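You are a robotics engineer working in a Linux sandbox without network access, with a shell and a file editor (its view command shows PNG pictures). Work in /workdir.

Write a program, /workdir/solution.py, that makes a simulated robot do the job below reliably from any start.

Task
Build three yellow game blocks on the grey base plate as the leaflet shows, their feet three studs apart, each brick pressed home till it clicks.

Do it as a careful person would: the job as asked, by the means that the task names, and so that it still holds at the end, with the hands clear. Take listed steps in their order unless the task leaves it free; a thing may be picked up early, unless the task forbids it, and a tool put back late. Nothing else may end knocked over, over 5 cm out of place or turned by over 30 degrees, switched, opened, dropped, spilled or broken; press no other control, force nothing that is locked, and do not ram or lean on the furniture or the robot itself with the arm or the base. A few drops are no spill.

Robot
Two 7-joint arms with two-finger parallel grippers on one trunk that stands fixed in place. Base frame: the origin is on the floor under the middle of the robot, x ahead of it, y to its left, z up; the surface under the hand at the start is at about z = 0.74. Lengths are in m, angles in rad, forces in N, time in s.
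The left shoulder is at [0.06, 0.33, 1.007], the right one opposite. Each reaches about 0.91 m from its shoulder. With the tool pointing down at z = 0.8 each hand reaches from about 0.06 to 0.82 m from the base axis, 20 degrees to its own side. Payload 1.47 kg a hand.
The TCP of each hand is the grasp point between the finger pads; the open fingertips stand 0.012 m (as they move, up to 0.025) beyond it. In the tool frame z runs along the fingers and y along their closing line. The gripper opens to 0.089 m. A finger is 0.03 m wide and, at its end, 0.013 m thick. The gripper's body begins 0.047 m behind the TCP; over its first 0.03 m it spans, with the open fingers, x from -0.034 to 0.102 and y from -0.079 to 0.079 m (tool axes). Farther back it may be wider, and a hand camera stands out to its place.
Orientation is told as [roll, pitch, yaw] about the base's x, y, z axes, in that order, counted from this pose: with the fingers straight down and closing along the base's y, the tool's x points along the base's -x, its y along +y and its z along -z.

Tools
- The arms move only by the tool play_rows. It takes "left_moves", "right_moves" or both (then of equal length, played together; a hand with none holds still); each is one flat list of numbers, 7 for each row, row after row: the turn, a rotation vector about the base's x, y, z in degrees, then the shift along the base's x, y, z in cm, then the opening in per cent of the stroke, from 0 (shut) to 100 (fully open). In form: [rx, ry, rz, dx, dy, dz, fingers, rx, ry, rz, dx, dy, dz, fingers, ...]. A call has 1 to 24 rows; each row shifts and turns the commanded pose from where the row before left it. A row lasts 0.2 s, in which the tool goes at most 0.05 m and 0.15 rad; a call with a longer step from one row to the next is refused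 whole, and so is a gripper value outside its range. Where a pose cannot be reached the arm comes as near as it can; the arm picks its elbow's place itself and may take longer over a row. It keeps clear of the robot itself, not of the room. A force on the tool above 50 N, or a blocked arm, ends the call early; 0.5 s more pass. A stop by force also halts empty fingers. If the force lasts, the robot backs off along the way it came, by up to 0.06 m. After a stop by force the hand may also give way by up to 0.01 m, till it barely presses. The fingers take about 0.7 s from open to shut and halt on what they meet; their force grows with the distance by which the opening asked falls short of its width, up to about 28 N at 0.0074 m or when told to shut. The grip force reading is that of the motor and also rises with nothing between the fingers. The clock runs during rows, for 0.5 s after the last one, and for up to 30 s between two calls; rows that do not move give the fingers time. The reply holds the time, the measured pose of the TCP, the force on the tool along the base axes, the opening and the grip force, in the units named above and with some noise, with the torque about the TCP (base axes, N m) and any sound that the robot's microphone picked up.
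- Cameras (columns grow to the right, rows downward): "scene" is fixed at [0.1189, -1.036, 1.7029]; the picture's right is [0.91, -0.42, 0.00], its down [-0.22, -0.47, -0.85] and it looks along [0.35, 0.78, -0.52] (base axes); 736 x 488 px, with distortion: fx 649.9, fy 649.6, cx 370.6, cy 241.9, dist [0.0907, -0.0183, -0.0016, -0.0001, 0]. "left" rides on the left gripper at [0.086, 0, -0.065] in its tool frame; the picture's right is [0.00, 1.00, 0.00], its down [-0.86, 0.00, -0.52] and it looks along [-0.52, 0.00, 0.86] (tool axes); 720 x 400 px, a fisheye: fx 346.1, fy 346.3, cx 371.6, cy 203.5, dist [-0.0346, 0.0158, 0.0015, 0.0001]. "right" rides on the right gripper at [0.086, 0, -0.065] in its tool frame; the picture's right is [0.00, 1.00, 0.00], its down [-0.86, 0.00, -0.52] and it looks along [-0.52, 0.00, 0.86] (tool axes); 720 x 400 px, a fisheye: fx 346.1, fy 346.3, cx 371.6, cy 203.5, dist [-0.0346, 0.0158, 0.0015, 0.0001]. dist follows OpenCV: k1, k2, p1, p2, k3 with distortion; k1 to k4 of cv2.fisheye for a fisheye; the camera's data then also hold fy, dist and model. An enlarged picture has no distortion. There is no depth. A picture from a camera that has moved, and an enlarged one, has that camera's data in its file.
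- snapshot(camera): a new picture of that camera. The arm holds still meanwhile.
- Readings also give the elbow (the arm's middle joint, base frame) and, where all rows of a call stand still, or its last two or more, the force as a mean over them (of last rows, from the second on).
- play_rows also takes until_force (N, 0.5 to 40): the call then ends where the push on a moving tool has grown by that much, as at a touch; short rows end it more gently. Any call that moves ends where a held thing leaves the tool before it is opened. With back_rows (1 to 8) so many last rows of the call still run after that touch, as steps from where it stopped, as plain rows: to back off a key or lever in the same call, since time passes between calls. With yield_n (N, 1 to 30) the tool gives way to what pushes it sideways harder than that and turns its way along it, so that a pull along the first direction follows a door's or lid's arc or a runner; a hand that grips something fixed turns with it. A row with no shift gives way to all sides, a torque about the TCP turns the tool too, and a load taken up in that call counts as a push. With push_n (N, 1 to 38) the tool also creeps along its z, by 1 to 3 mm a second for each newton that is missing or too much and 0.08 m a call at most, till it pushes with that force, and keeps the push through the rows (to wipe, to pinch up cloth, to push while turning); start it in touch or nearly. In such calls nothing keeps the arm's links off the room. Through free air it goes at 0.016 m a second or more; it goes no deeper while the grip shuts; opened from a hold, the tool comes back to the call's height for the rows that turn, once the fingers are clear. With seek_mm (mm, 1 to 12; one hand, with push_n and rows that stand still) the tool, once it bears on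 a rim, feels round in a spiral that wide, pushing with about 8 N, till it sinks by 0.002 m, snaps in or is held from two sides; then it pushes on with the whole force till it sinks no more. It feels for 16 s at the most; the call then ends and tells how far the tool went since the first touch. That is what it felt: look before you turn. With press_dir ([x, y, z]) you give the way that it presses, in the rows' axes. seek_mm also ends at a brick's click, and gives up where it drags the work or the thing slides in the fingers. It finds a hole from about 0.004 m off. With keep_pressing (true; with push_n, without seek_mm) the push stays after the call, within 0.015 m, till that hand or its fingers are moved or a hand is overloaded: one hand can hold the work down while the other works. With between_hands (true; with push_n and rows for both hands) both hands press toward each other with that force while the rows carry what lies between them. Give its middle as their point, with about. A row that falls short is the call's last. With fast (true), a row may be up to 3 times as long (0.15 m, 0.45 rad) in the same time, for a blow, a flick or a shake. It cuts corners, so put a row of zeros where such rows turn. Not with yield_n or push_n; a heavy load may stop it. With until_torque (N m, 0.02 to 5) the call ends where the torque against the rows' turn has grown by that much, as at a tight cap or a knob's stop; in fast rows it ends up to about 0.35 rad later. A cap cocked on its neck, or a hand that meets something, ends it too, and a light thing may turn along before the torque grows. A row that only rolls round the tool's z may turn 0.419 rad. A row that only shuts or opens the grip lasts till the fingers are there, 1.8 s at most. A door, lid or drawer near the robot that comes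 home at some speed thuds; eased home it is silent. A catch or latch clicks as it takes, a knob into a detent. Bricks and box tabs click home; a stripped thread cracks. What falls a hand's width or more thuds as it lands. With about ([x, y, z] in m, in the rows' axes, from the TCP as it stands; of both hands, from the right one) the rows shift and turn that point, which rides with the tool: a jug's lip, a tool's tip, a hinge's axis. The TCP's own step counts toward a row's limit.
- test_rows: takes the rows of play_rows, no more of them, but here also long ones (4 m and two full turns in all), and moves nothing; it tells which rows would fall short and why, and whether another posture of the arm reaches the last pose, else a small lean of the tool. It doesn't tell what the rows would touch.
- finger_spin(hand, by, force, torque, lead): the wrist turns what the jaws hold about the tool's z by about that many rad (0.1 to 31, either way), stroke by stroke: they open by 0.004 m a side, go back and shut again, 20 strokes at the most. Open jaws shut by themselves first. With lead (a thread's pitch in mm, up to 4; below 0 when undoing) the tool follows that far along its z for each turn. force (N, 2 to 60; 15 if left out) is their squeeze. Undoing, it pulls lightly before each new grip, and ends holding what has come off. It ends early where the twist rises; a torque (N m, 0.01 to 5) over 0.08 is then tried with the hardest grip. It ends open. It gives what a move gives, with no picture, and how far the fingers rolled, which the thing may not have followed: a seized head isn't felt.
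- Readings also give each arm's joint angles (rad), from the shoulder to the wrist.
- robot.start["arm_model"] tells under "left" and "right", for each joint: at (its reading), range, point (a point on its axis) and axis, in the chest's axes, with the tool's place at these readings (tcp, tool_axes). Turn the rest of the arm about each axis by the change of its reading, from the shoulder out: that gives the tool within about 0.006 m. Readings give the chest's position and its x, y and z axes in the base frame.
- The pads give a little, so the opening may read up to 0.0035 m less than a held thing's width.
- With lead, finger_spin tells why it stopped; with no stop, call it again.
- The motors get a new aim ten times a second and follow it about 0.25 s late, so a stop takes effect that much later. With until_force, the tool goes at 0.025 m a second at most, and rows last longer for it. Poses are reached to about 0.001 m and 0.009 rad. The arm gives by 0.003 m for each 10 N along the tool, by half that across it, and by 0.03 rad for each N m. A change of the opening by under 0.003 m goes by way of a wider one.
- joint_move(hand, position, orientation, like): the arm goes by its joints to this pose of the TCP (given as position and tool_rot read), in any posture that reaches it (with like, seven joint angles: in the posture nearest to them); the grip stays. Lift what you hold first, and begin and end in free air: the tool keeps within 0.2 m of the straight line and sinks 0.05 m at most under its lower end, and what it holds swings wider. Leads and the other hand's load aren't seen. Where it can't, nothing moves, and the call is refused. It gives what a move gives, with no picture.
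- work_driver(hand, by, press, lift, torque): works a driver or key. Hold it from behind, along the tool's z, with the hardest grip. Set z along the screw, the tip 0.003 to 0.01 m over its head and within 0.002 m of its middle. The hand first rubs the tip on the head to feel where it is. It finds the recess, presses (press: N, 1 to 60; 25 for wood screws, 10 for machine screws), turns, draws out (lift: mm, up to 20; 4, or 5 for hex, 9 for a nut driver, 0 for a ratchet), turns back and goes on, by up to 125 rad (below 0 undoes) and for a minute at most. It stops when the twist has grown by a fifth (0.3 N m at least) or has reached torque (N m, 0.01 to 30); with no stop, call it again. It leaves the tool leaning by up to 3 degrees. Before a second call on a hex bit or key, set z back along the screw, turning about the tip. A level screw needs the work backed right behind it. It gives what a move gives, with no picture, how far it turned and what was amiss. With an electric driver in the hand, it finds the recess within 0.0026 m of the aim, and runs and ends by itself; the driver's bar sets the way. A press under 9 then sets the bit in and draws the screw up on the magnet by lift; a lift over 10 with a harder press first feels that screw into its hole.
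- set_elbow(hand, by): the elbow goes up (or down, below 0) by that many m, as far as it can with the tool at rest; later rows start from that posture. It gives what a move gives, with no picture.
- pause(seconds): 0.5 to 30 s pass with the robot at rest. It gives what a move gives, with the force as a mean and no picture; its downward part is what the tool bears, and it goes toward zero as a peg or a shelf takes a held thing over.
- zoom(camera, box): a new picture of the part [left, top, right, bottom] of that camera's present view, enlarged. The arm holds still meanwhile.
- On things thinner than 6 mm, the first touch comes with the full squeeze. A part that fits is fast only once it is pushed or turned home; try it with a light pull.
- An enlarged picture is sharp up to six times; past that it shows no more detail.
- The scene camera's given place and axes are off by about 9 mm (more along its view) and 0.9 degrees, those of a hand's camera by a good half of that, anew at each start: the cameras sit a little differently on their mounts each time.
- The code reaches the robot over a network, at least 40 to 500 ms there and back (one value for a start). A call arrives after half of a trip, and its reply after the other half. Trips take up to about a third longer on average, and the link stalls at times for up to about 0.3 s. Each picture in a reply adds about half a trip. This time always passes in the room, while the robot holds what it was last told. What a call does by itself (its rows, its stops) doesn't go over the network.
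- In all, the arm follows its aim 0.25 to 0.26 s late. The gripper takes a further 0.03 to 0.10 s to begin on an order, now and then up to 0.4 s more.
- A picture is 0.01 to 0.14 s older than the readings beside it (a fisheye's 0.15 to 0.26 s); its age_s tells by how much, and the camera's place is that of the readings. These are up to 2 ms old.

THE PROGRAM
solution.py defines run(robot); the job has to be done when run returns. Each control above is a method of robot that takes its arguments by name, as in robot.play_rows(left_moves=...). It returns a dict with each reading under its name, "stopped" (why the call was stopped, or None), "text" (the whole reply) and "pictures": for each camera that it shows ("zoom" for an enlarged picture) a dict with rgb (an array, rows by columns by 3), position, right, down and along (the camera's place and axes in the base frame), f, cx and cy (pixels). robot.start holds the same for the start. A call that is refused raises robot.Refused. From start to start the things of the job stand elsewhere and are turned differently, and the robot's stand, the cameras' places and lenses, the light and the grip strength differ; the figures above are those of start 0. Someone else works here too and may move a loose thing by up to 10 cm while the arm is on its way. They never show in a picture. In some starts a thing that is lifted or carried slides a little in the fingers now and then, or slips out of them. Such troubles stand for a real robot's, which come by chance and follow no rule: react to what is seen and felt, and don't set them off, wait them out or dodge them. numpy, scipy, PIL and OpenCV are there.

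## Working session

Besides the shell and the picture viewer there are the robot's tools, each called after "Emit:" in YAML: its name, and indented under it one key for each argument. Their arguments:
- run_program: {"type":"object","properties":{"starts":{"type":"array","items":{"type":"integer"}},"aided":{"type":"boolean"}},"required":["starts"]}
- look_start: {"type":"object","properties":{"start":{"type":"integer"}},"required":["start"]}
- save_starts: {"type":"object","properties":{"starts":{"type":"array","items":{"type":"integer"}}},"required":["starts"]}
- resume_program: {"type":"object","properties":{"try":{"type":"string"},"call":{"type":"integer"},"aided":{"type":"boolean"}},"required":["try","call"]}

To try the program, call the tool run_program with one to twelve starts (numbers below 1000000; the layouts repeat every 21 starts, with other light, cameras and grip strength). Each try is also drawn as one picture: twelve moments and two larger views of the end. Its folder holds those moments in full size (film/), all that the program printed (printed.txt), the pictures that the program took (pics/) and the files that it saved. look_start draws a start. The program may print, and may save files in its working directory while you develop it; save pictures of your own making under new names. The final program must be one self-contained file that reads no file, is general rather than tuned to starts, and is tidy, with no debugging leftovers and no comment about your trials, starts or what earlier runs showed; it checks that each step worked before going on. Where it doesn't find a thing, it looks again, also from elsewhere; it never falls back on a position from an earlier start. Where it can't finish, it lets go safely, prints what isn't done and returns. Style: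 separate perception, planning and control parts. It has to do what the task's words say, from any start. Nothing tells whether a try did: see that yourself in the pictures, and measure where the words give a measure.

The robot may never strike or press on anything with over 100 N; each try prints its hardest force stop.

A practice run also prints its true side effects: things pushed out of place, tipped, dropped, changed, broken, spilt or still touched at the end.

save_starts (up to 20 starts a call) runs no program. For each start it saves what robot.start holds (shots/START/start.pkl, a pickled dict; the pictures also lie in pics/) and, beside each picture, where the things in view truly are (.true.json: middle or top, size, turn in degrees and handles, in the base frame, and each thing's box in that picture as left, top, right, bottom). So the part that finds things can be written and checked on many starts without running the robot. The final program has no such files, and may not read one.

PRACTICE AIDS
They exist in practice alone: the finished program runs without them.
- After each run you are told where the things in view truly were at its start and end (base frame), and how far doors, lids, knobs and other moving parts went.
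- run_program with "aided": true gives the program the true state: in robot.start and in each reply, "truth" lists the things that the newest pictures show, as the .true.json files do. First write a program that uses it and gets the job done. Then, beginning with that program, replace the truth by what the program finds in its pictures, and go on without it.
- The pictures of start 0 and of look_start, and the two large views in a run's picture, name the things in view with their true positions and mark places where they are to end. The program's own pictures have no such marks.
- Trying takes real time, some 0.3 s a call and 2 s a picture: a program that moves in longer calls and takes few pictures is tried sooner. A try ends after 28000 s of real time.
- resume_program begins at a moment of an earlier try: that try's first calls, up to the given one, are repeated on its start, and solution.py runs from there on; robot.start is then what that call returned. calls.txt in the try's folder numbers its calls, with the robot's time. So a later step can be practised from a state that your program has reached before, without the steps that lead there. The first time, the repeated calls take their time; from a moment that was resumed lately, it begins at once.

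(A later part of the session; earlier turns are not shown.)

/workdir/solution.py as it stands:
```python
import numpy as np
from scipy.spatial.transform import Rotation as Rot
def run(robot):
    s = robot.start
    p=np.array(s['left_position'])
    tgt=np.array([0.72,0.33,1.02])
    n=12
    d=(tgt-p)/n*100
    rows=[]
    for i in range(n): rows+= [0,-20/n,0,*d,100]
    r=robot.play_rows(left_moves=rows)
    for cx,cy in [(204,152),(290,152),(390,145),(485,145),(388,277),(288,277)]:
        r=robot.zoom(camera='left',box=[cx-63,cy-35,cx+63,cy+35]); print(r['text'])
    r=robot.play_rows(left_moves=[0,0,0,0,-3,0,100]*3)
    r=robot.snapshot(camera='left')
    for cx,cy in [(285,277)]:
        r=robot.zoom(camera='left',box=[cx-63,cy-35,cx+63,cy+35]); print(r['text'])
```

View /workdir/pics/leaf_a.png

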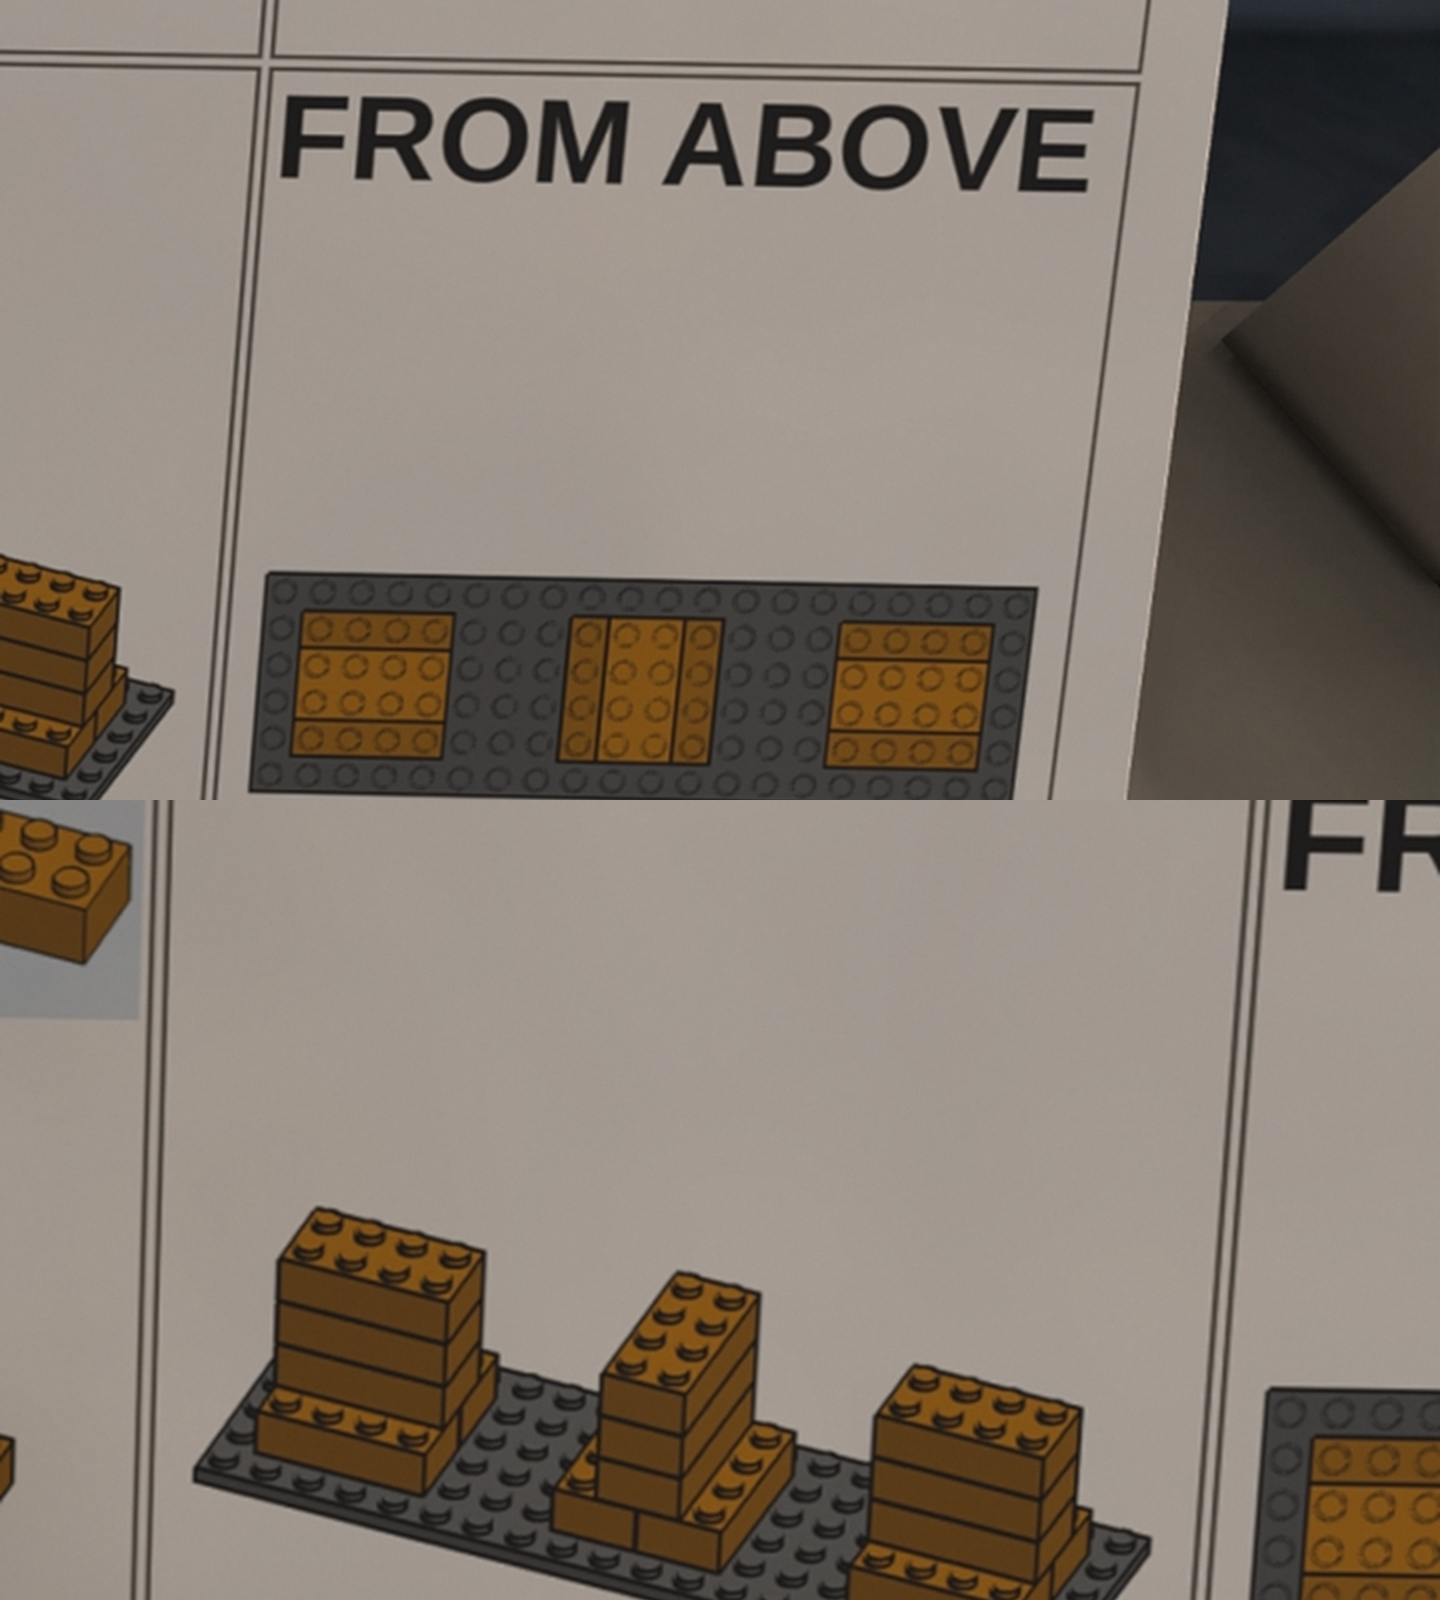

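View /workdir/pics/leaf_b.png

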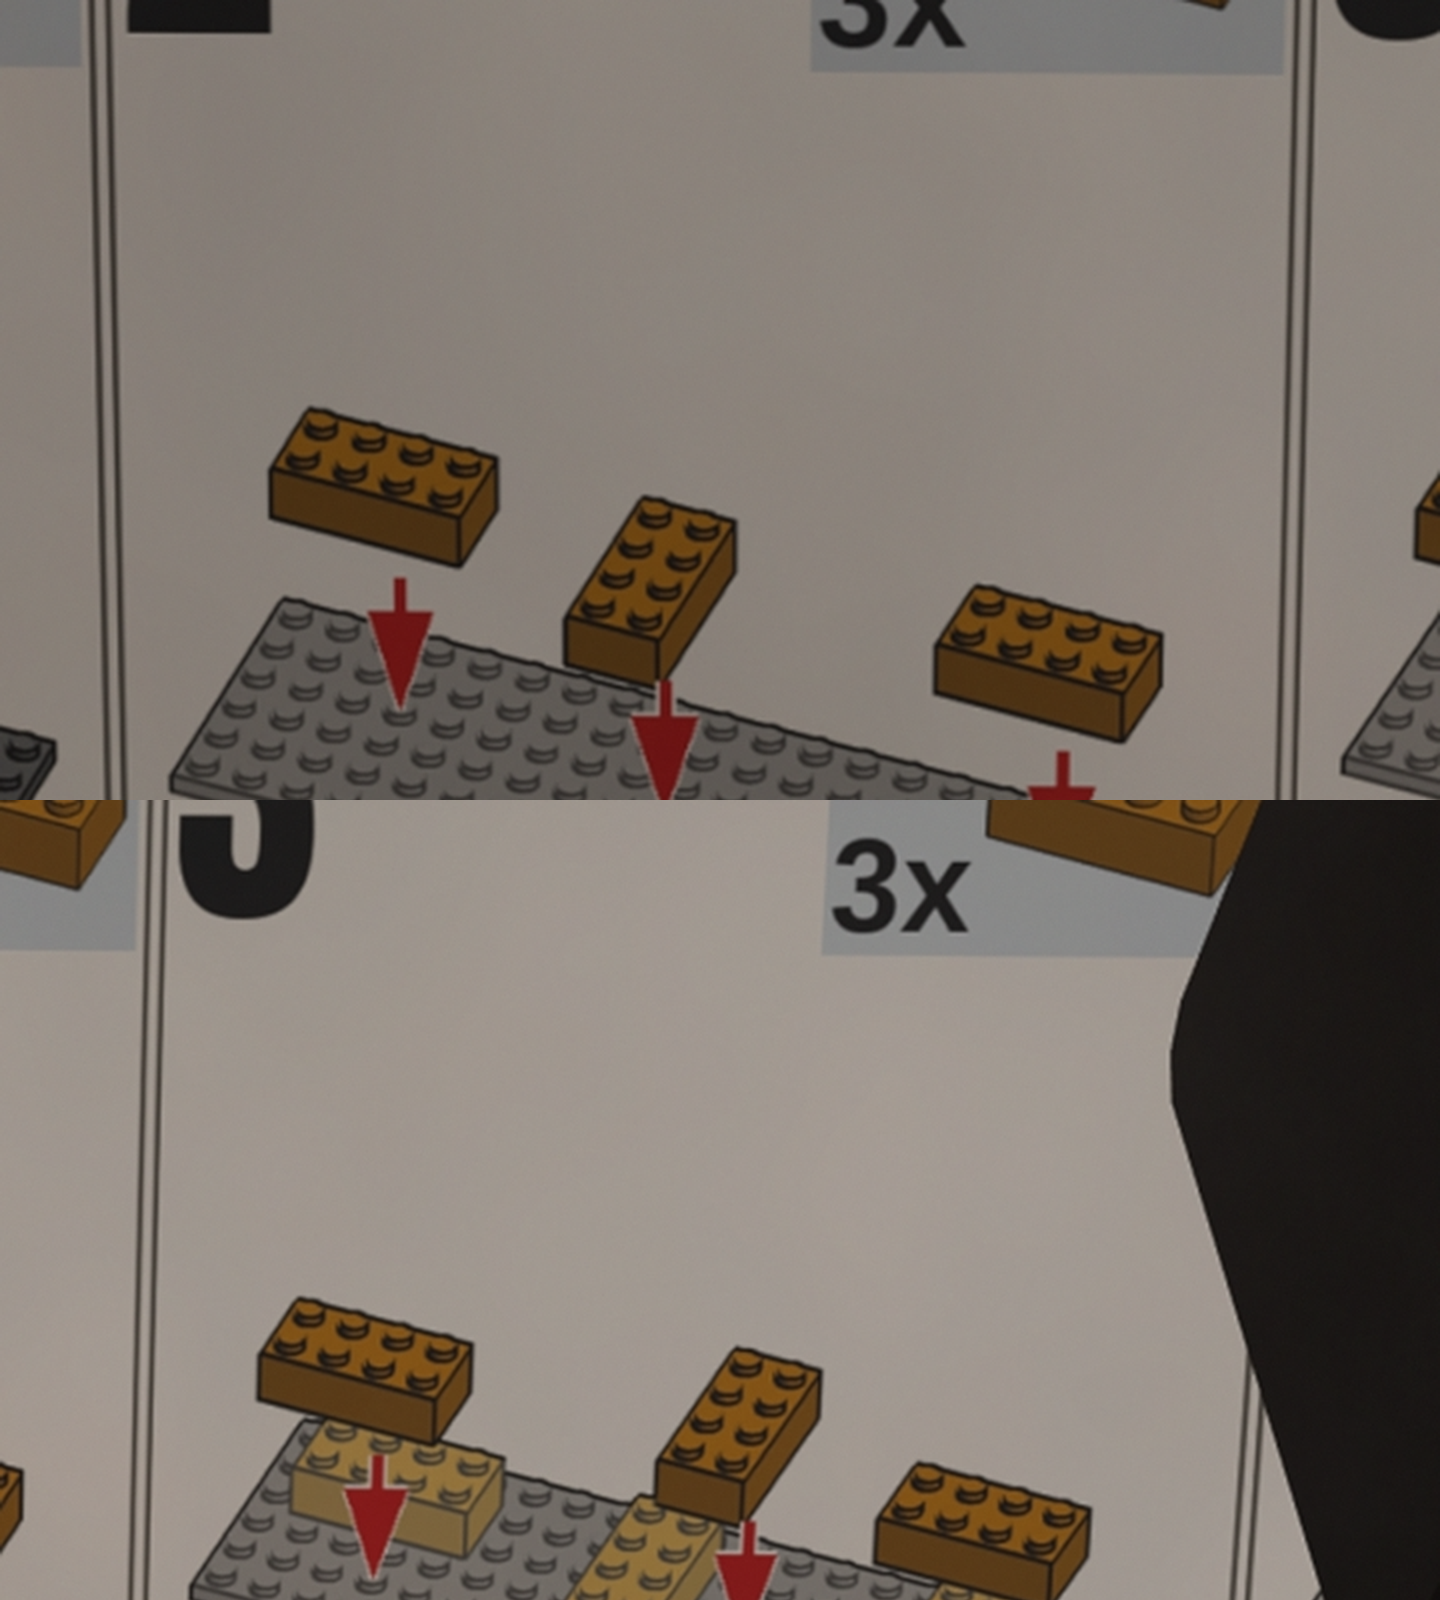

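View /workdir/pics/leaf_c.png

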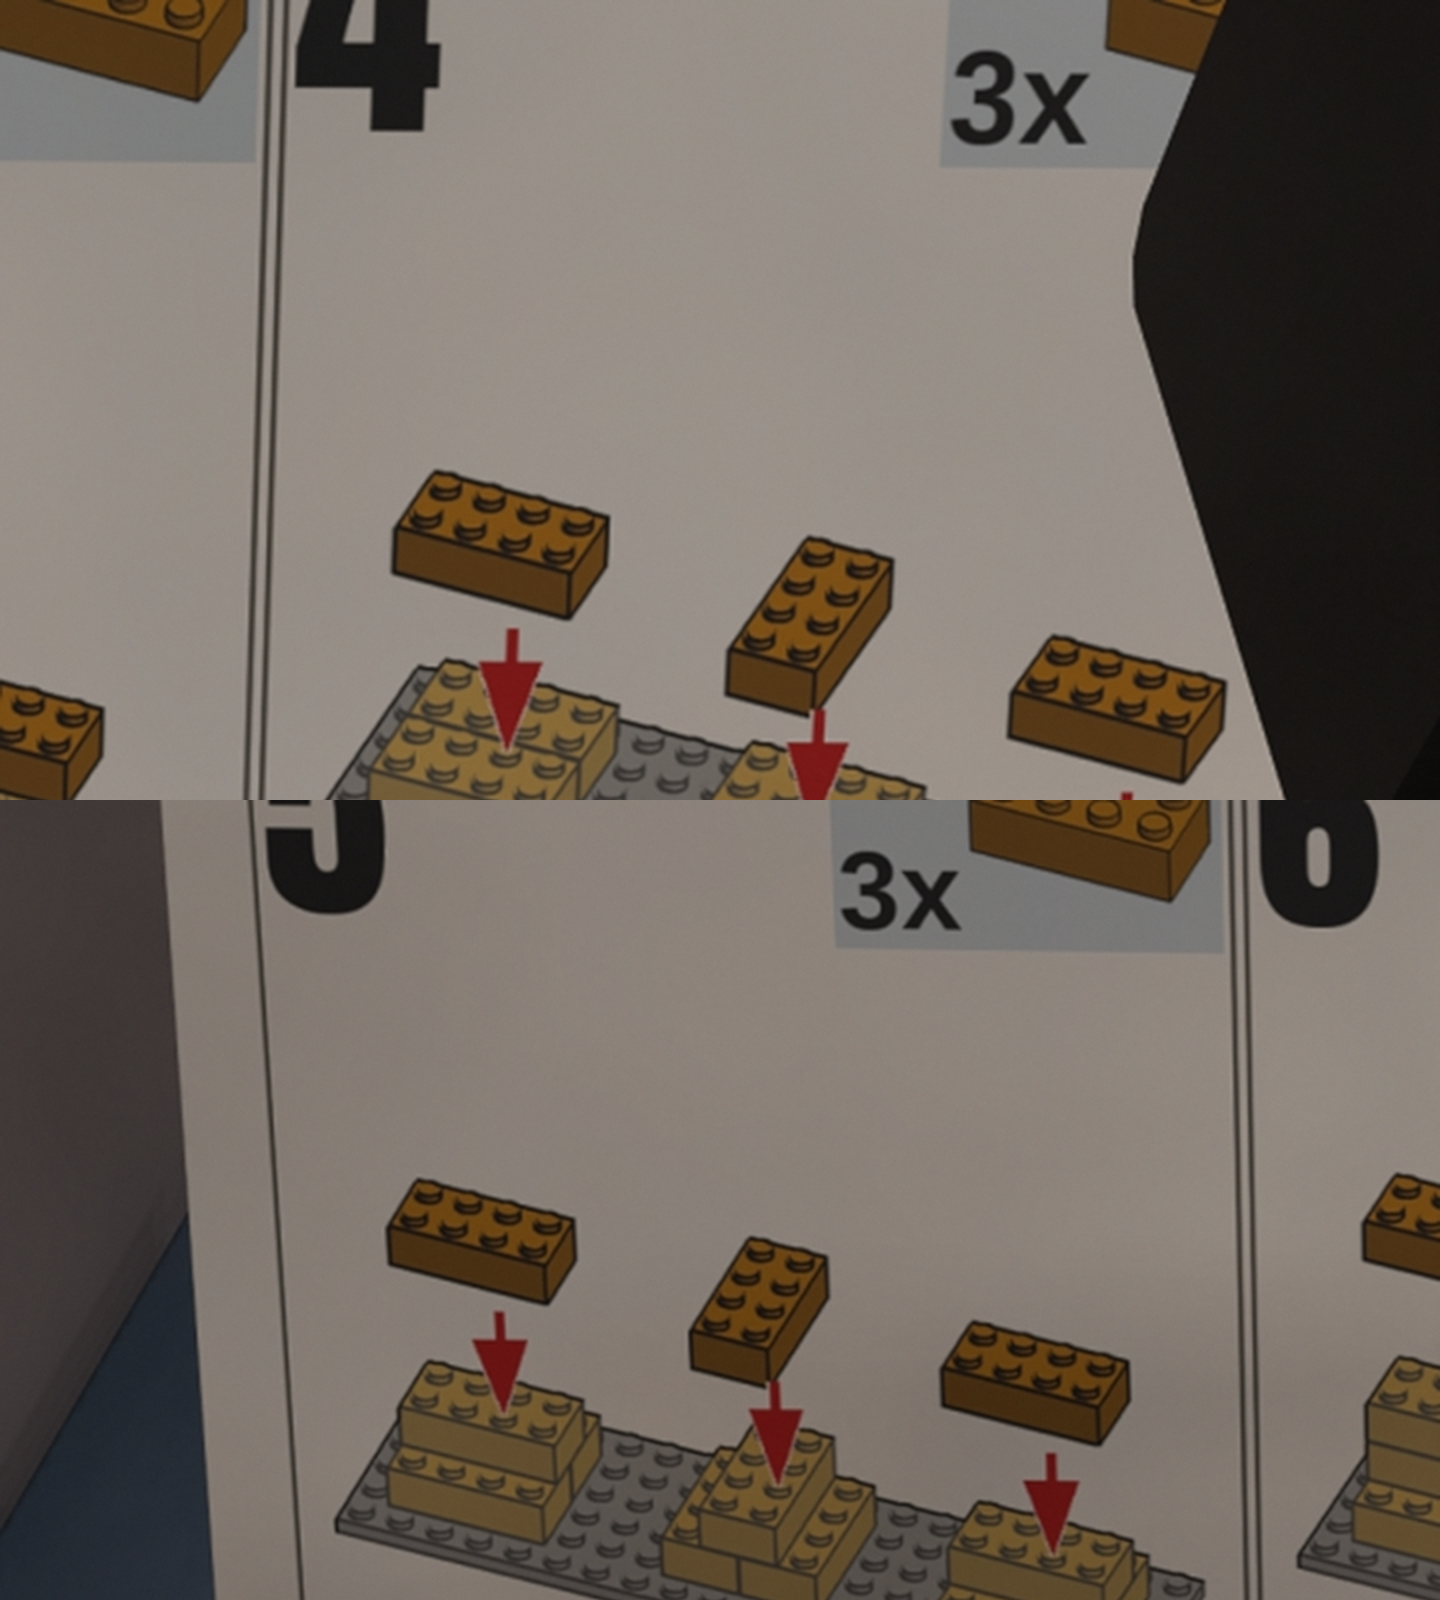

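View /workdir/pics/leaf_d.png

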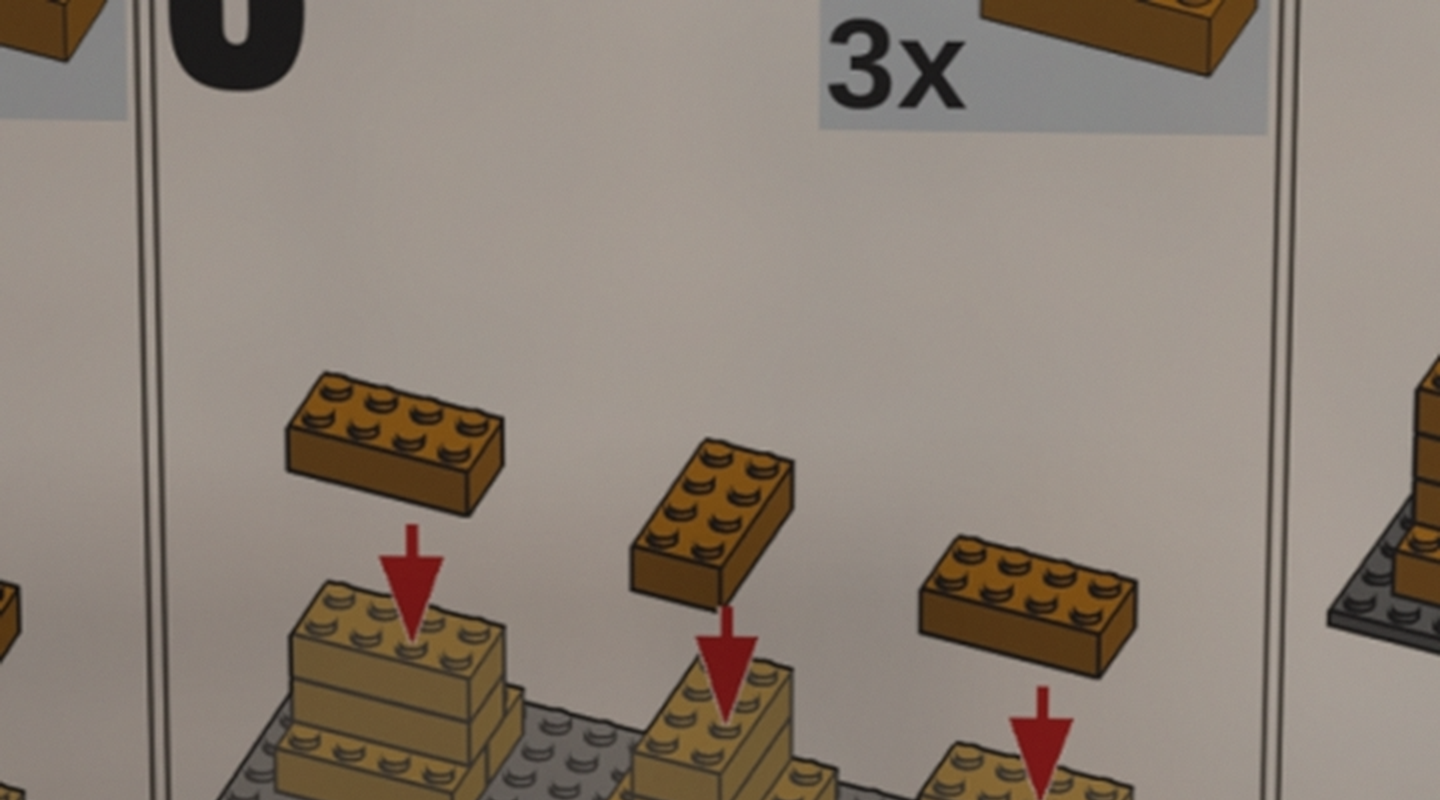

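```bash
mkdir -p /workdir/dev; cd /workdir
cat > dev/util.py <<'EOF'
import numpy as np, cv2, json, pickle
def project(pic, P):
    P=np.asarray(P,float); R=np.array([pic['right'],pic['down'],pic['along']]); q=(P-np.array(pic['position']))@R.T
    x=q[...,0]/q[...,2]; y=q[...,1]/q[...,2]
    m=pic.get('model'); fy=pic.get('fy',pic['f'])
    if m=='fisheye':
        r=np.hypot(q[...,0],q[...,1])+1e-12; th=np.arctan2(r,q[...,2]); k=pic['dist']; t2=th*th
        d=th*(1+k[0]*t2+k[1]*t2**2+k[2]*t2**3+k[3]*t2**4); x=q[...,0]/r*d; y=q[...,1]/r*d
    elif m=='radial':
        k1,k2,p1,p2,k3=pic['dist']; r2=x*x+y*y; s=1+k1*r2+k2*r2*r2+k3*r2**3
        x,y=x*s+2*p1*x*y+p2*(r2+2*x*x), y*s+p1*(r2+2*y*y)+2*p2*x*y
        x=np.where((q[...,2]>0)&(r2<1.2),x,1e3)
    return np.stack([pic['f']*x+pic['cx'],fy*y+pic['cy']],-1)
def top(pic,z,x0,x1,y0,y1,res):
    X,Y=np.meshgrid(np.arange(x1,x0,-res),np.arange(y1,y0,-res),indexing='ij')
    uv=project(pic,np.stack([X,Y,np.full_like(X,z)],-1)).astype(np.float32)
    return cv2.remap(pic['rgb'],uv[...,0],uv[...,1],cv2.INTER_LINEAR)
def loadpic(path):
    d=json.load(open(path.replace('.png','.json'))); d['rgb']=cv2.imread(path)[...,::-1].copy(); return d
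def save(name,rgb): cv2.imwrite(name,np.ascontiguousarray(rgb[...,::-1]))
def montage(ims,cols):
    h=max(i.shape[0] for i in ims); w=max(i.shape[1] for i in ims); rows=(len(ims)+cols-1)//cols
    M=np.zeros((rows*h,cols*w,3),np.uint8)
    for k,i in enumerate(ims): M[(k//cols)*h:(k//cols)*h+i.shape[0],(k%cols)*w:(k%cols)*w+i.shape[1]]=i
    return M
EOF
python3 - <<'EOF'
import sys; sys.path.insert(0,'dev')
from util import *
ims=[]
for i in range(20):
    s=pickle.load(open(f'shots/{i}/start.pkl','rb'))
    im=top(s['pictures']['left'],0.74,0.25,1.0,-0.05,0.75,0.002)
    for y in np.arange(0,0.75,0.1): cv2.line(im,(int((0.75-y)/.002),0),(int((0.75-y)/.002),6),(255,255,0),1)
    cv2.putText(im,str(i),(5,25),0,0.7,(255,255,255),2)
    ims.append(im)
save('pics/tops.png',montage(ims,5))
s=pickle.load(open(f'shots/0/start.pkl','rb'))
for i in range(20):
    s=pickle.load(open(f'shots/{i}/start.pkl','rb')); p=s['pictures']['left']
    print(i,s['left_joint angles'],s['left_elbow'],p['rgb'].shape,p['f'],p['cx'],p['cy'],np.round(np.array(p['position'])-s['left_position'],4),p['along'])
EOF
```

```text
0 [-1.173, -0.831, 0.658, 2.358, 0.469, 1.506, 2.416] [0.0174, 0.1439, 1.2339] (400, 720, 3) 346.1 371.6 203.5 [-0.0866  0.0012  0.0646] [ 5.181e-01  6.000e-04 -8.553e-01]
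1 [-1.028, -0.478, 0.513, 2.211, 0.234, 1.36, 2.529] [0.0306, 0.2371, 1.2879] (400, 720, 3) 346.1 371.6 203.5 [-0.0864 -0.0012  0.0647] [ 5.179e-01  1.000e-04 -8.555e-01]
2 [-0.702, -0.539, 0.326, 2.176, 0.166, 1.482, 2.707] [-0.0156, 0.2459, 1.2829] (400, 720, 3) 346.1 371.6 203.5 [-0.0851 -0.0005  0.0645] [ 0.5179  0.0016 -0.8554]
3 [-1.07, -0.367, 0.716, 2.147, 0.248, 1.286, 2.683] [0.0585, 0.253, 1.2952] (400, 720, 3) 346.1 371.6 203.5 [-0.0856 -0.0001  0.0646] [ 0.5173 -0.0011 -0.8557]
4 [-1.164, -0.56, 0.606, 2.115, 0.307, 1.506, 2.487] [0.0364, 0.21, 1.2788] (400, 720, 3) 346.1 371.6 203.5 [-0.0856  0.0004  0.0647] [ 0.5176  0.0011 -0.8557]
5 [-1.101, -1.161, 0.604, 2.583, 0.548, 1.634, 2.347] [-0.0264, 0.092, 1.1615] (400, 720, 3) 346.1 371.6 203.5 [-0.0869 -0.0009  0.065 ] [ 0.5174  0.0013 -0.8558]
6 [-1.089, -0.838, 0.531, 2.449, 0.387, 1.464, 2.384] [-0.0027, 0.1529, 1.2386] (400, 720, 3) 346.1 371.6 203.5 [-0.0874 -0.001   0.0645] [ 5.174e-01 -7.000e-04 -8.557e-01]
7 [-0.49, -0.274, 0.108, 2.033, 0.03, 1.381, 2.749] [0.0375, 0.3082, 1.3052] (400, 720, 3) 346.1 371.6 203.5 [-0.0873 -0.0003  0.0647] [ 5.165e-01  2.000e-04 -8.563e-01]
8 [-0.969, -0.532, 0.499, 2.133, 0.246, 1.489, 2.592] [0.0195, 0.2253, 1.2846] (400, 720, 3) 346.1 371.6 203.5 [-0.0855 -0.0013  0.0644] [ 0.518   0.0013 -0.8554]
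9 [-0.7, -0.339, 0.335, 2.105, 0.112, 1.358, 2.735] [0.0338, 0.2837, 1.3002] (400, 720, 3) 346.1 371.6 203.5 [-0.0869 -0.001   0.0646] [ 5.161e-01  1.000e-04 -8.565e-01]
10 [-1.456, -0.428, 1.002, 2.224, 0.387, 1.187, 2.492] [0.0926, 0.2303, 1.2851] (400, 720, 3) 346.1 371.6 203.5 [-0.087  -0.0005  0.0646] [ 0.5177 -0.0024 -0.8555]
11 [-0.895, -0.89, 0.442, 2.484, 0.34, 1.503, 2.512] [-0.0474, 0.1607, 1.2284] (400, 720, 3) 346.1 371.6 203.5 [-0.0862 -0.001   0.0647] [ 5.173e-01  1.000e-04 -8.559e-01]
12 [-0.768, -1.028, 0.377, 2.616, 0.321, 1.522, 2.559] [-0.0887, 0.1591, 1.1987] (400, 720, 3) 346.1 371.6 203.5 [-0.0851  0.      0.0646] [ 0.5191  0.     -0.8547]
13 [-0.948, -0.641, 0.588, 2.161, 0.339, 1.538, 2.674] [0.0027, 0.1986, 1.2671] (400, 720, 3) 346.1 371.6 203.5 [-0.0869  0.0006  0.0646] [ 0.5178 -0.     -0.8555]
14 [-0.84, -0.646, 0.623, 2.339, 0.367, 1.365, 2.745] [-0.0148, 0.2036, 1.2675] (400, 720, 3) 346.1 371.6 203.5 [-0.0851  0.0004  0.0645] [ 5.176e-01 -6.000e-04 -8.556e-01]
15 [-0.712, -0.433, 0.101, 2.276, 0.044, 1.295, 2.508] [0.0058, 0.2762, 1.2956] (400, 720, 3) 346.1 371.6 203.5 [-0.0868 -0.0013  0.0645] [ 5.164e-01  4.000e-04 -8.563e-01]
16 [-0.75, -0.998, 0.298, 2.491, 0.25, 1.627, 2.569] [-0.0901, 0.168, 1.2084] (400, 720, 3) 346.1 371.6 203.5 [-0.085   0.0001  0.0646] [ 5.166e-01 -4.000e-04 -8.562e-01]
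17 [-1.026, -0.695, 0.597, 2.185, 0.368, 1.56, 2.592] [0.0076, 0.1826, 1.2601] (400, 720, 3) 346.1 371.6 203.5 [-0.0868 -0.0012  0.0648] [ 5.157e-01  3.000e-04 -8.568e-01]
18 [-0.997, -0.693, 0.56, 2.196, 0.347, 1.559, 2.59] [-0.0005, 0.1854, 1.2598] (400, 720, 3) 346.1 371.6 203.5 [-0.0854 -0.0005  0.0646] [ 0.5159  0.002  -0.8567]
19 [-1.0, -0.696, 0.559, 2.197, 0.347, 1.56, 2.585] [-0.0025, 0.1844, 1.2601] (400, 720, 3) 346.1 371.6 203.5 [-0.0871 -0.0007  0.0647] [ 0.5161 -0.0018 -0.8566]
```

View /workdir/pics/tops.png

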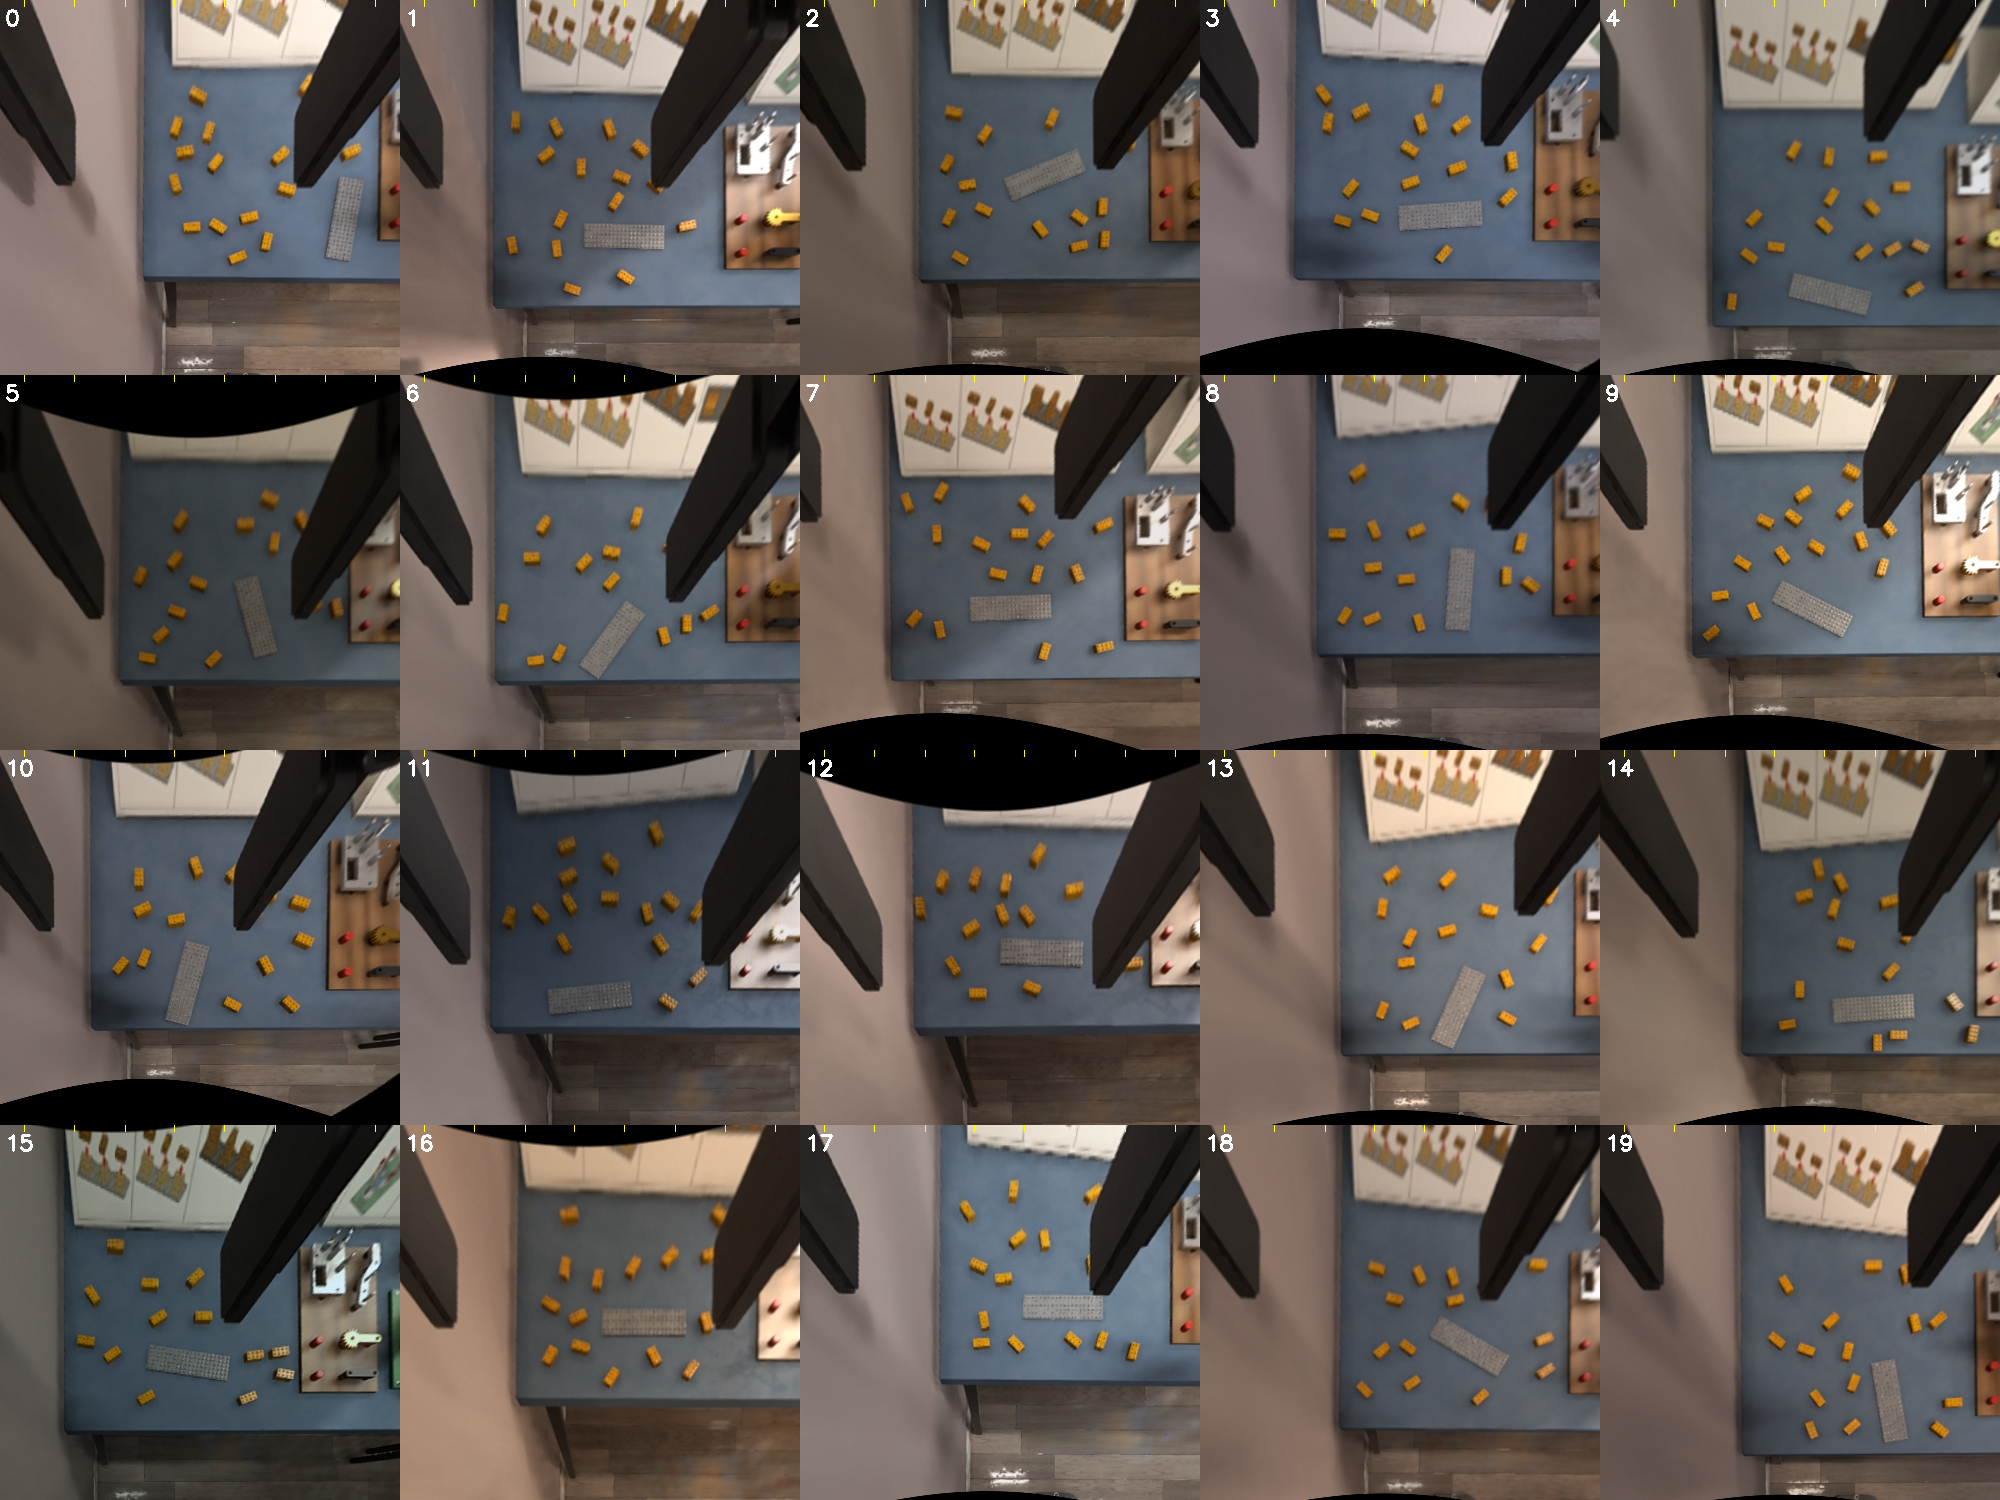

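```bash
cd /workdir; cat > dev/ctl0.py <<'EOF'
import numpy as np, pickle
from scipy.spatial.transform import Rotation as Rot
R0=np.diag([-1.,1,-1])
def toolR(yaw,pitch=0,roll=0):
    return Rot.from_euler('z',yaw,degrees=True).as_matrix()@R0@Rot.from_euler('xy',[roll,pitch],degrees=True).as_matrix()
class Arm:
    def __init__(s,robot):
        s.robot=robot; s.grip=100; s.take(robot.start); s.log=[]
    def take(s,r):
        if 'left_position' in r:
            s.r=r; s.p=np.array(r['left_position']); s.R=Rot.from_euler('xyz',r['left_tool_rot']).as_matrix()@R0
        return r
    def say(s,tag=''):
        r=s.r; known=('t:','left_','right_','chest','left joints')
        ex=[l for l in r['text'].split('\n') if not l.startswith(known)]
        print(tag,'t',r['t'],r['left_position'],r['left_tool_rot'],'F',r['left_contact_force'],'T',r['left_ft_torque'],'w',r['left_width'],r['left_gripper_force'],'j7',r['left_joint angles'][6],'el',r['left_elbow'],r['stopped'],ex)
    def rows(s,rv,d,n,grip=None,still=0,**k):
        if grip is not None: s.grip=grip
        row=[*(np.degrees(rv)/n),*(np.array(d)*100/n),s.grip]
        return s.take(s.robot.play_rows(left_moves=[float(x) for x in row*n+[0,0,0,0,0,0,s.grip]*still],**k))
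    def go(s,p,R=None,grip=None,step=0.03,still=0,**k):
        R=s.R if R is None else R
        rv=Rot.from_matrix(R@s.R.T).as_rotvec(); d=np.array(p)-s.p
        n=int(max(1,np.ceil(np.linalg.norm(d)/step),np.ceil(np.linalg.norm(rv)/0.14)))
        return s.rows(rv,d,n,grip,still,**k)
    def zoom(s,box,tag=''):
        r=s.robot.zoom(camera='left',box=box); p=r['pictures']['zoom']; s.log.append((tag,p,{k:v for k,v in s.r.items() if k!='pictures'},r.get('truth'))); return p
    def snap(s,tag='',cam='left'):
        r=s.robot.snapshot(camera=cam); p=r['pictures'][cam]; s.log.append((tag,p,{k:v for k,v in s.r.items() if k!='pictures'},r.get('truth'))); return p
    def dump(s): pickle.dump(s.log,open('log.pkl','wb'))
def park(robot):
    p=np.array(robot.start['right_position']); d=(np.array([0.42,-0.33,1.05])-p)/12*100
    robot.play_rows(right_moves=[0,0,0,*d,100]*12)
EOF
cat dev/ctl0.py > solution.py; cat >> solution.py <<'EOF'
def run(robot):
    a=Arm(robot); park(robot)
    pl=[t for t in robot.start['truth'] if 'plate' in t['name']][0]; c=np.array(pl['centre'])
    a.go([0.52,0.28,0.98],toolR(0)); a.say('a')
    a.snap('side0','scene')
    a.go([0.55,0.28,0.98],toolR(-90)); a.say('b'); a.snap('side90','scene')
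    a.go([0.58,0.28,0.98],toolR(-180)); a.say('c'); a.snap('side180','scene'); a.snap('over')
    a.go(c+[0,0,0.06],toolR(-180)); a.say('d')
    for i in range(2): a.rows(np.zeros(3),[0,0,0],2); a.say('still')
    for i in range(5): a.rows(np.zeros(3),[0.0002,0,0],1); a.say('+x.2')
    for i in range(5): a.rows(np.zeros(3),[-0.0002,0,0],1); a.say('-x.2')
    for i in range(4): a.rows(np.zeros(3),[0,0.0003,0],1); a.say('+y.3')
    for i in range(4): a.rows(np.zeros(3),[0,-0.0003,0],1); a.say('-y.3')
    for i in range(3): a.rows([0,0,0.003],[0,0,0],1); a.say('+yaw')
    for i in range(3): a.rows([0,0,-0.003],[0,0,0],1); a.say('-yaw')
    a.snap('close')
    for yaw,pitch,roll,h in [(-180,0,0,0.06),(-135,0,0,0.07),(-90,0,0,0.06),(-135,20,0,0.08),(-180,0,20,0.08),(-225,0,0,0.05),(-270,0,0,0.06),(-225,-15,-10,0.09)]:
        a.go(c+[0,0,h],toolR(yaw,pitch,roll),still=2); a.say('v'); a.zoom([210,70,530,390],'cal')
    a.dump()
EOF
```

```text
(no output)
```

Emit:
run_program:
  starts: [7]
  aided: true

```text
start 7: the program ran to its end; ended at 57 s after 52 calls; force stops 0; side effects: none; picture: runs/005_start7/film.png
truly, at the start (base frame, m): grey base plate middle [0.536, 0.332, 0.742], turned 91.0 degrees; yellow two-by-four brick middle [0.599, 0.202, 0.746], turned -159.0 degrees; yellow two-by-four brick middle [0.6, 0.357, 0.746], turned 77.0 degrees; yellow two-by-four brick middle [0.659, 0.389, 0.746], turned -117.0 degrees; yellow two-by-four brick middle [0.742, 0.534, 0.746], turned 20.0 degrees; yellow two-by-four brick middle [0.679, 0.476, 0.746], turned -176.0 degrees; yellow two-by-four brick middle [0.455, 0.15, 0.746], turned -77.0 degrees; yellow two-by-four brick middle [0.447, 0.267, 0.746], turned -18.0 degrees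; yellow two-by-four brick middle [0.493, 0.471, 0.746], turned 11.0 degrees; yellow two-by-four brick middle [0.667, 0.264, 0.746], turned -42.0 degrees; yellow two-by-four brick middle [0.515, 0.522, 0.746], turned -41.0 degrees; yellow two-by-four brick middle [0.762, 0.467, 0.746], turned -28.0 degrees; yellow two-by-four brick middle [0.693, 0.15, 0.746], turned -67.0 degrees; yellow two-by-four brick middle [0.599, 0.281, 0.746], turned 165.0 degrees; yellow two-by-four brick middle [0.678, 0.314, 0.746], turned 88.0 degrees; yellow two-by-four brick middle [0.736, 0.299, 0.746], turned 43.0 degrees
truly, at the end (base frame, m): grey base plate middle [0.549, 0.407, 0.742], turned 92.0 degrees; yellow two-by-four brick middle [0.599, 0.202, 0.746], turned -159.0 degrees; yellow two-by-four brick middle [0.6, 0.357, 0.746], turned 77.0 degrees; yellow two-by-four brick middle [0.659, 0.389, 0.746], turned -117.0 degrees; yellow two-by-four brick middle [0.742, 0.534, 0.746], turned 20.0 degrees; yellow two-by-four brick middle [0.679, 0.476, 0.746], turned -176.0 degrees; yellow two-by-four brick middle [0.455, 0.15, 0.746], turned -77.0 degrees; yellow two-by-four brick middle [0.447, 0.267, 0.746], turned -18.0 degrees; yellow two-by-four brick middle [0.493, 0.471, 0.746], turned 11.0 degrees; yellow two-by-four brick middle [0.667, 0.264, 0.746], turned -42.0 degrees; yellow two-by-four brick middle [0.515, 0.522, 0.746], turned -41.0 degrees; yellow two-by-four brick middle [0.762, 0.467, 0.746], turned -28.0 degrees; yellow two-by-four brick middle [0.693, 0.15, 0.746], turned -67.0 degrees; yellow two-by-four brick middle [0.599, 0.281, 0.746], turned 165.0 degrees; yellow two-by-four brick middle [0.678, 0.314, 0.746], turned 88.0 degrees; yellow two-by-four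 brick middle [0.736, 0.299, 0.746], turned 43.0 degrees
]
-y.3 t 32.0 [0.5372, 0.3321, 0.8027] [0.001, 0.002, 3.142] F [0.7, 0.4, 0.5] T [0.01, -0.03, 0.01] w 0.0886 0.1 j7 -0.332 el [0.1909, 0.2505, 1.2625] None []
-y.3 t 32.8 [0.5364, 0.3321, 0.8025] [0.001, 0.004, 3.142] F [-1.0, 0.1, -0.3] T [0.0, 0.0, 0.0] w 0.0886 0.0 j7 -0.332 el [0.1909, 0.2505, 1.2625] None []
+yaw t 33.6 [0.5364, 0.332, 0.8025] [0.001, 0.004, 3.142] F [0.3, -0.1, 0.4] T [-0.01, -0.02, 0.01] w 0.0886 0.0 j7 -0.332 el [0.1909, 0.2505, 1.2625] None []
+yaw t 34.4 [0.5364, 0.332, 0.8025] [0.001, 0.002, 3.142] F [0.4, -0.2, -0.5] T [0.02, 0.01, -0.02] w 0.0886 0.0 j7 -0.332 el [0.1909, 0.2505, 1.2625] None []
+yaw t 35.2 [0.5364, 0.332, 0.8025] [0.001, 0.004, -3.133] F [0.4, 0.5, 0.6] T [0.0, 0.01, -0.03] w 0.0886 0.1 j7 -0.323 el [0.1909, 0.2505, 1.2625] None []
-yaw t 36.0 [0.536, 0.3311, 0.8015] [0.001, 0.002, -3.133] F [0.1, 0.8, 0.2] T [0.0, -0.02, 0.02] w 0.0886 0.1 j7 -0.323 el [0.19, 0.2481, 1.2615] None []
-yaw t 36.9 [0.5369, 0.331, 0.8014] [0.002, 0.002, -3.141] F [0.2, -0.5, 0.1] T [0.01, -0.01, 0.01] w 0.0886 0.1 j7 -0.332 el [0.1938, 0.2498, 1.2632] None []
-yaw t 37.7 [0.5369, 0.3311, 0.8014] [0.002, 0.002, 3.142] F [0.8, 0.5, 0.1] T [0.03, -0.01, -0.03] w 0.0886 0.1 j7 -0.332 el [0.1938, 0.2498, 1.2632] None []
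v t 39.1 [0.5356, 0.3333, 0.8025] [0.002, 0.002, 3.142] F [0.5, 0.3, 0.0] T [-0.01, -0.03, -0.02] w 0.0886 0.0 j7 -0.335 el [0.1863, 0.2524, 1.2638] None []
v t 41.5 [0.5371, 0.3315, 0.8125] [0.0, 0.0, -2.356] F [0.2, 0.0, -0.2] T [0.02, -0.01, 0.01] w 0.0886 0.1 j7 0.38 el [0.1834, 0.225, 1.2562] None []
v t 43.9 [0.536, 0.3317, 0.8011] [0.0, 0.0, -1.571] F [-0.6, -0.7, 0.1] T [-0.01, 0.0, 0.0] w 0.0886 0.1 j7 1.059 el [0.1918, 0.1963, 1.2377] None []
v t 46.7 [0.5358, 0.3328, 0.8224] [0.0, 0.348, -2.358] F [0.3, -1.3, 0.0] T [0.0, 0.02, 0.01] w 0.0886 0.1 j7 0.593 el [0.1432, 0.1934, 1.2587] None []
v t 49.3 [0.5357, 0.3311, 0.8219] [-0.348, -0.002, -3.14] F [0.3, 0.0, 0.8] T [-0.01, -0.03, -0.02] w 0.0886 0.1 j7 0.038 el [0.1718, 0.2007, 1.2505] None []
v t 51.9 [0.535, 0.3319, 0.7928] [-0.005, 0.004, 2.355] F [0.4, -0.5, 0.8] T [0.0, -0.05, 0.01] w 0.0886 0.1 j7 -1.045 el [0.1952, 0.2703, 1.2648] None []
v t 54.3 [0.5363, 0.3325, 0.8013] [0.004, -0.005, 1.571] F [1.3, -0.1, 0.2] T [-0.01, 0.01, -0.04] w 0.0886 0.0 j7 -1.794 el [0.1913, 0.2751, 1.2669] None []
v t 56.9 [0.5362, 0.3304, 0.8315] [0.178, -0.255, 2.358] F [0.4, -0.9, -0.2] T [0.01, 0.01, 0.01] w 0.0886 0.1 j7 -0.995 el [0.2257, 0.236, 1.2394] None []
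```

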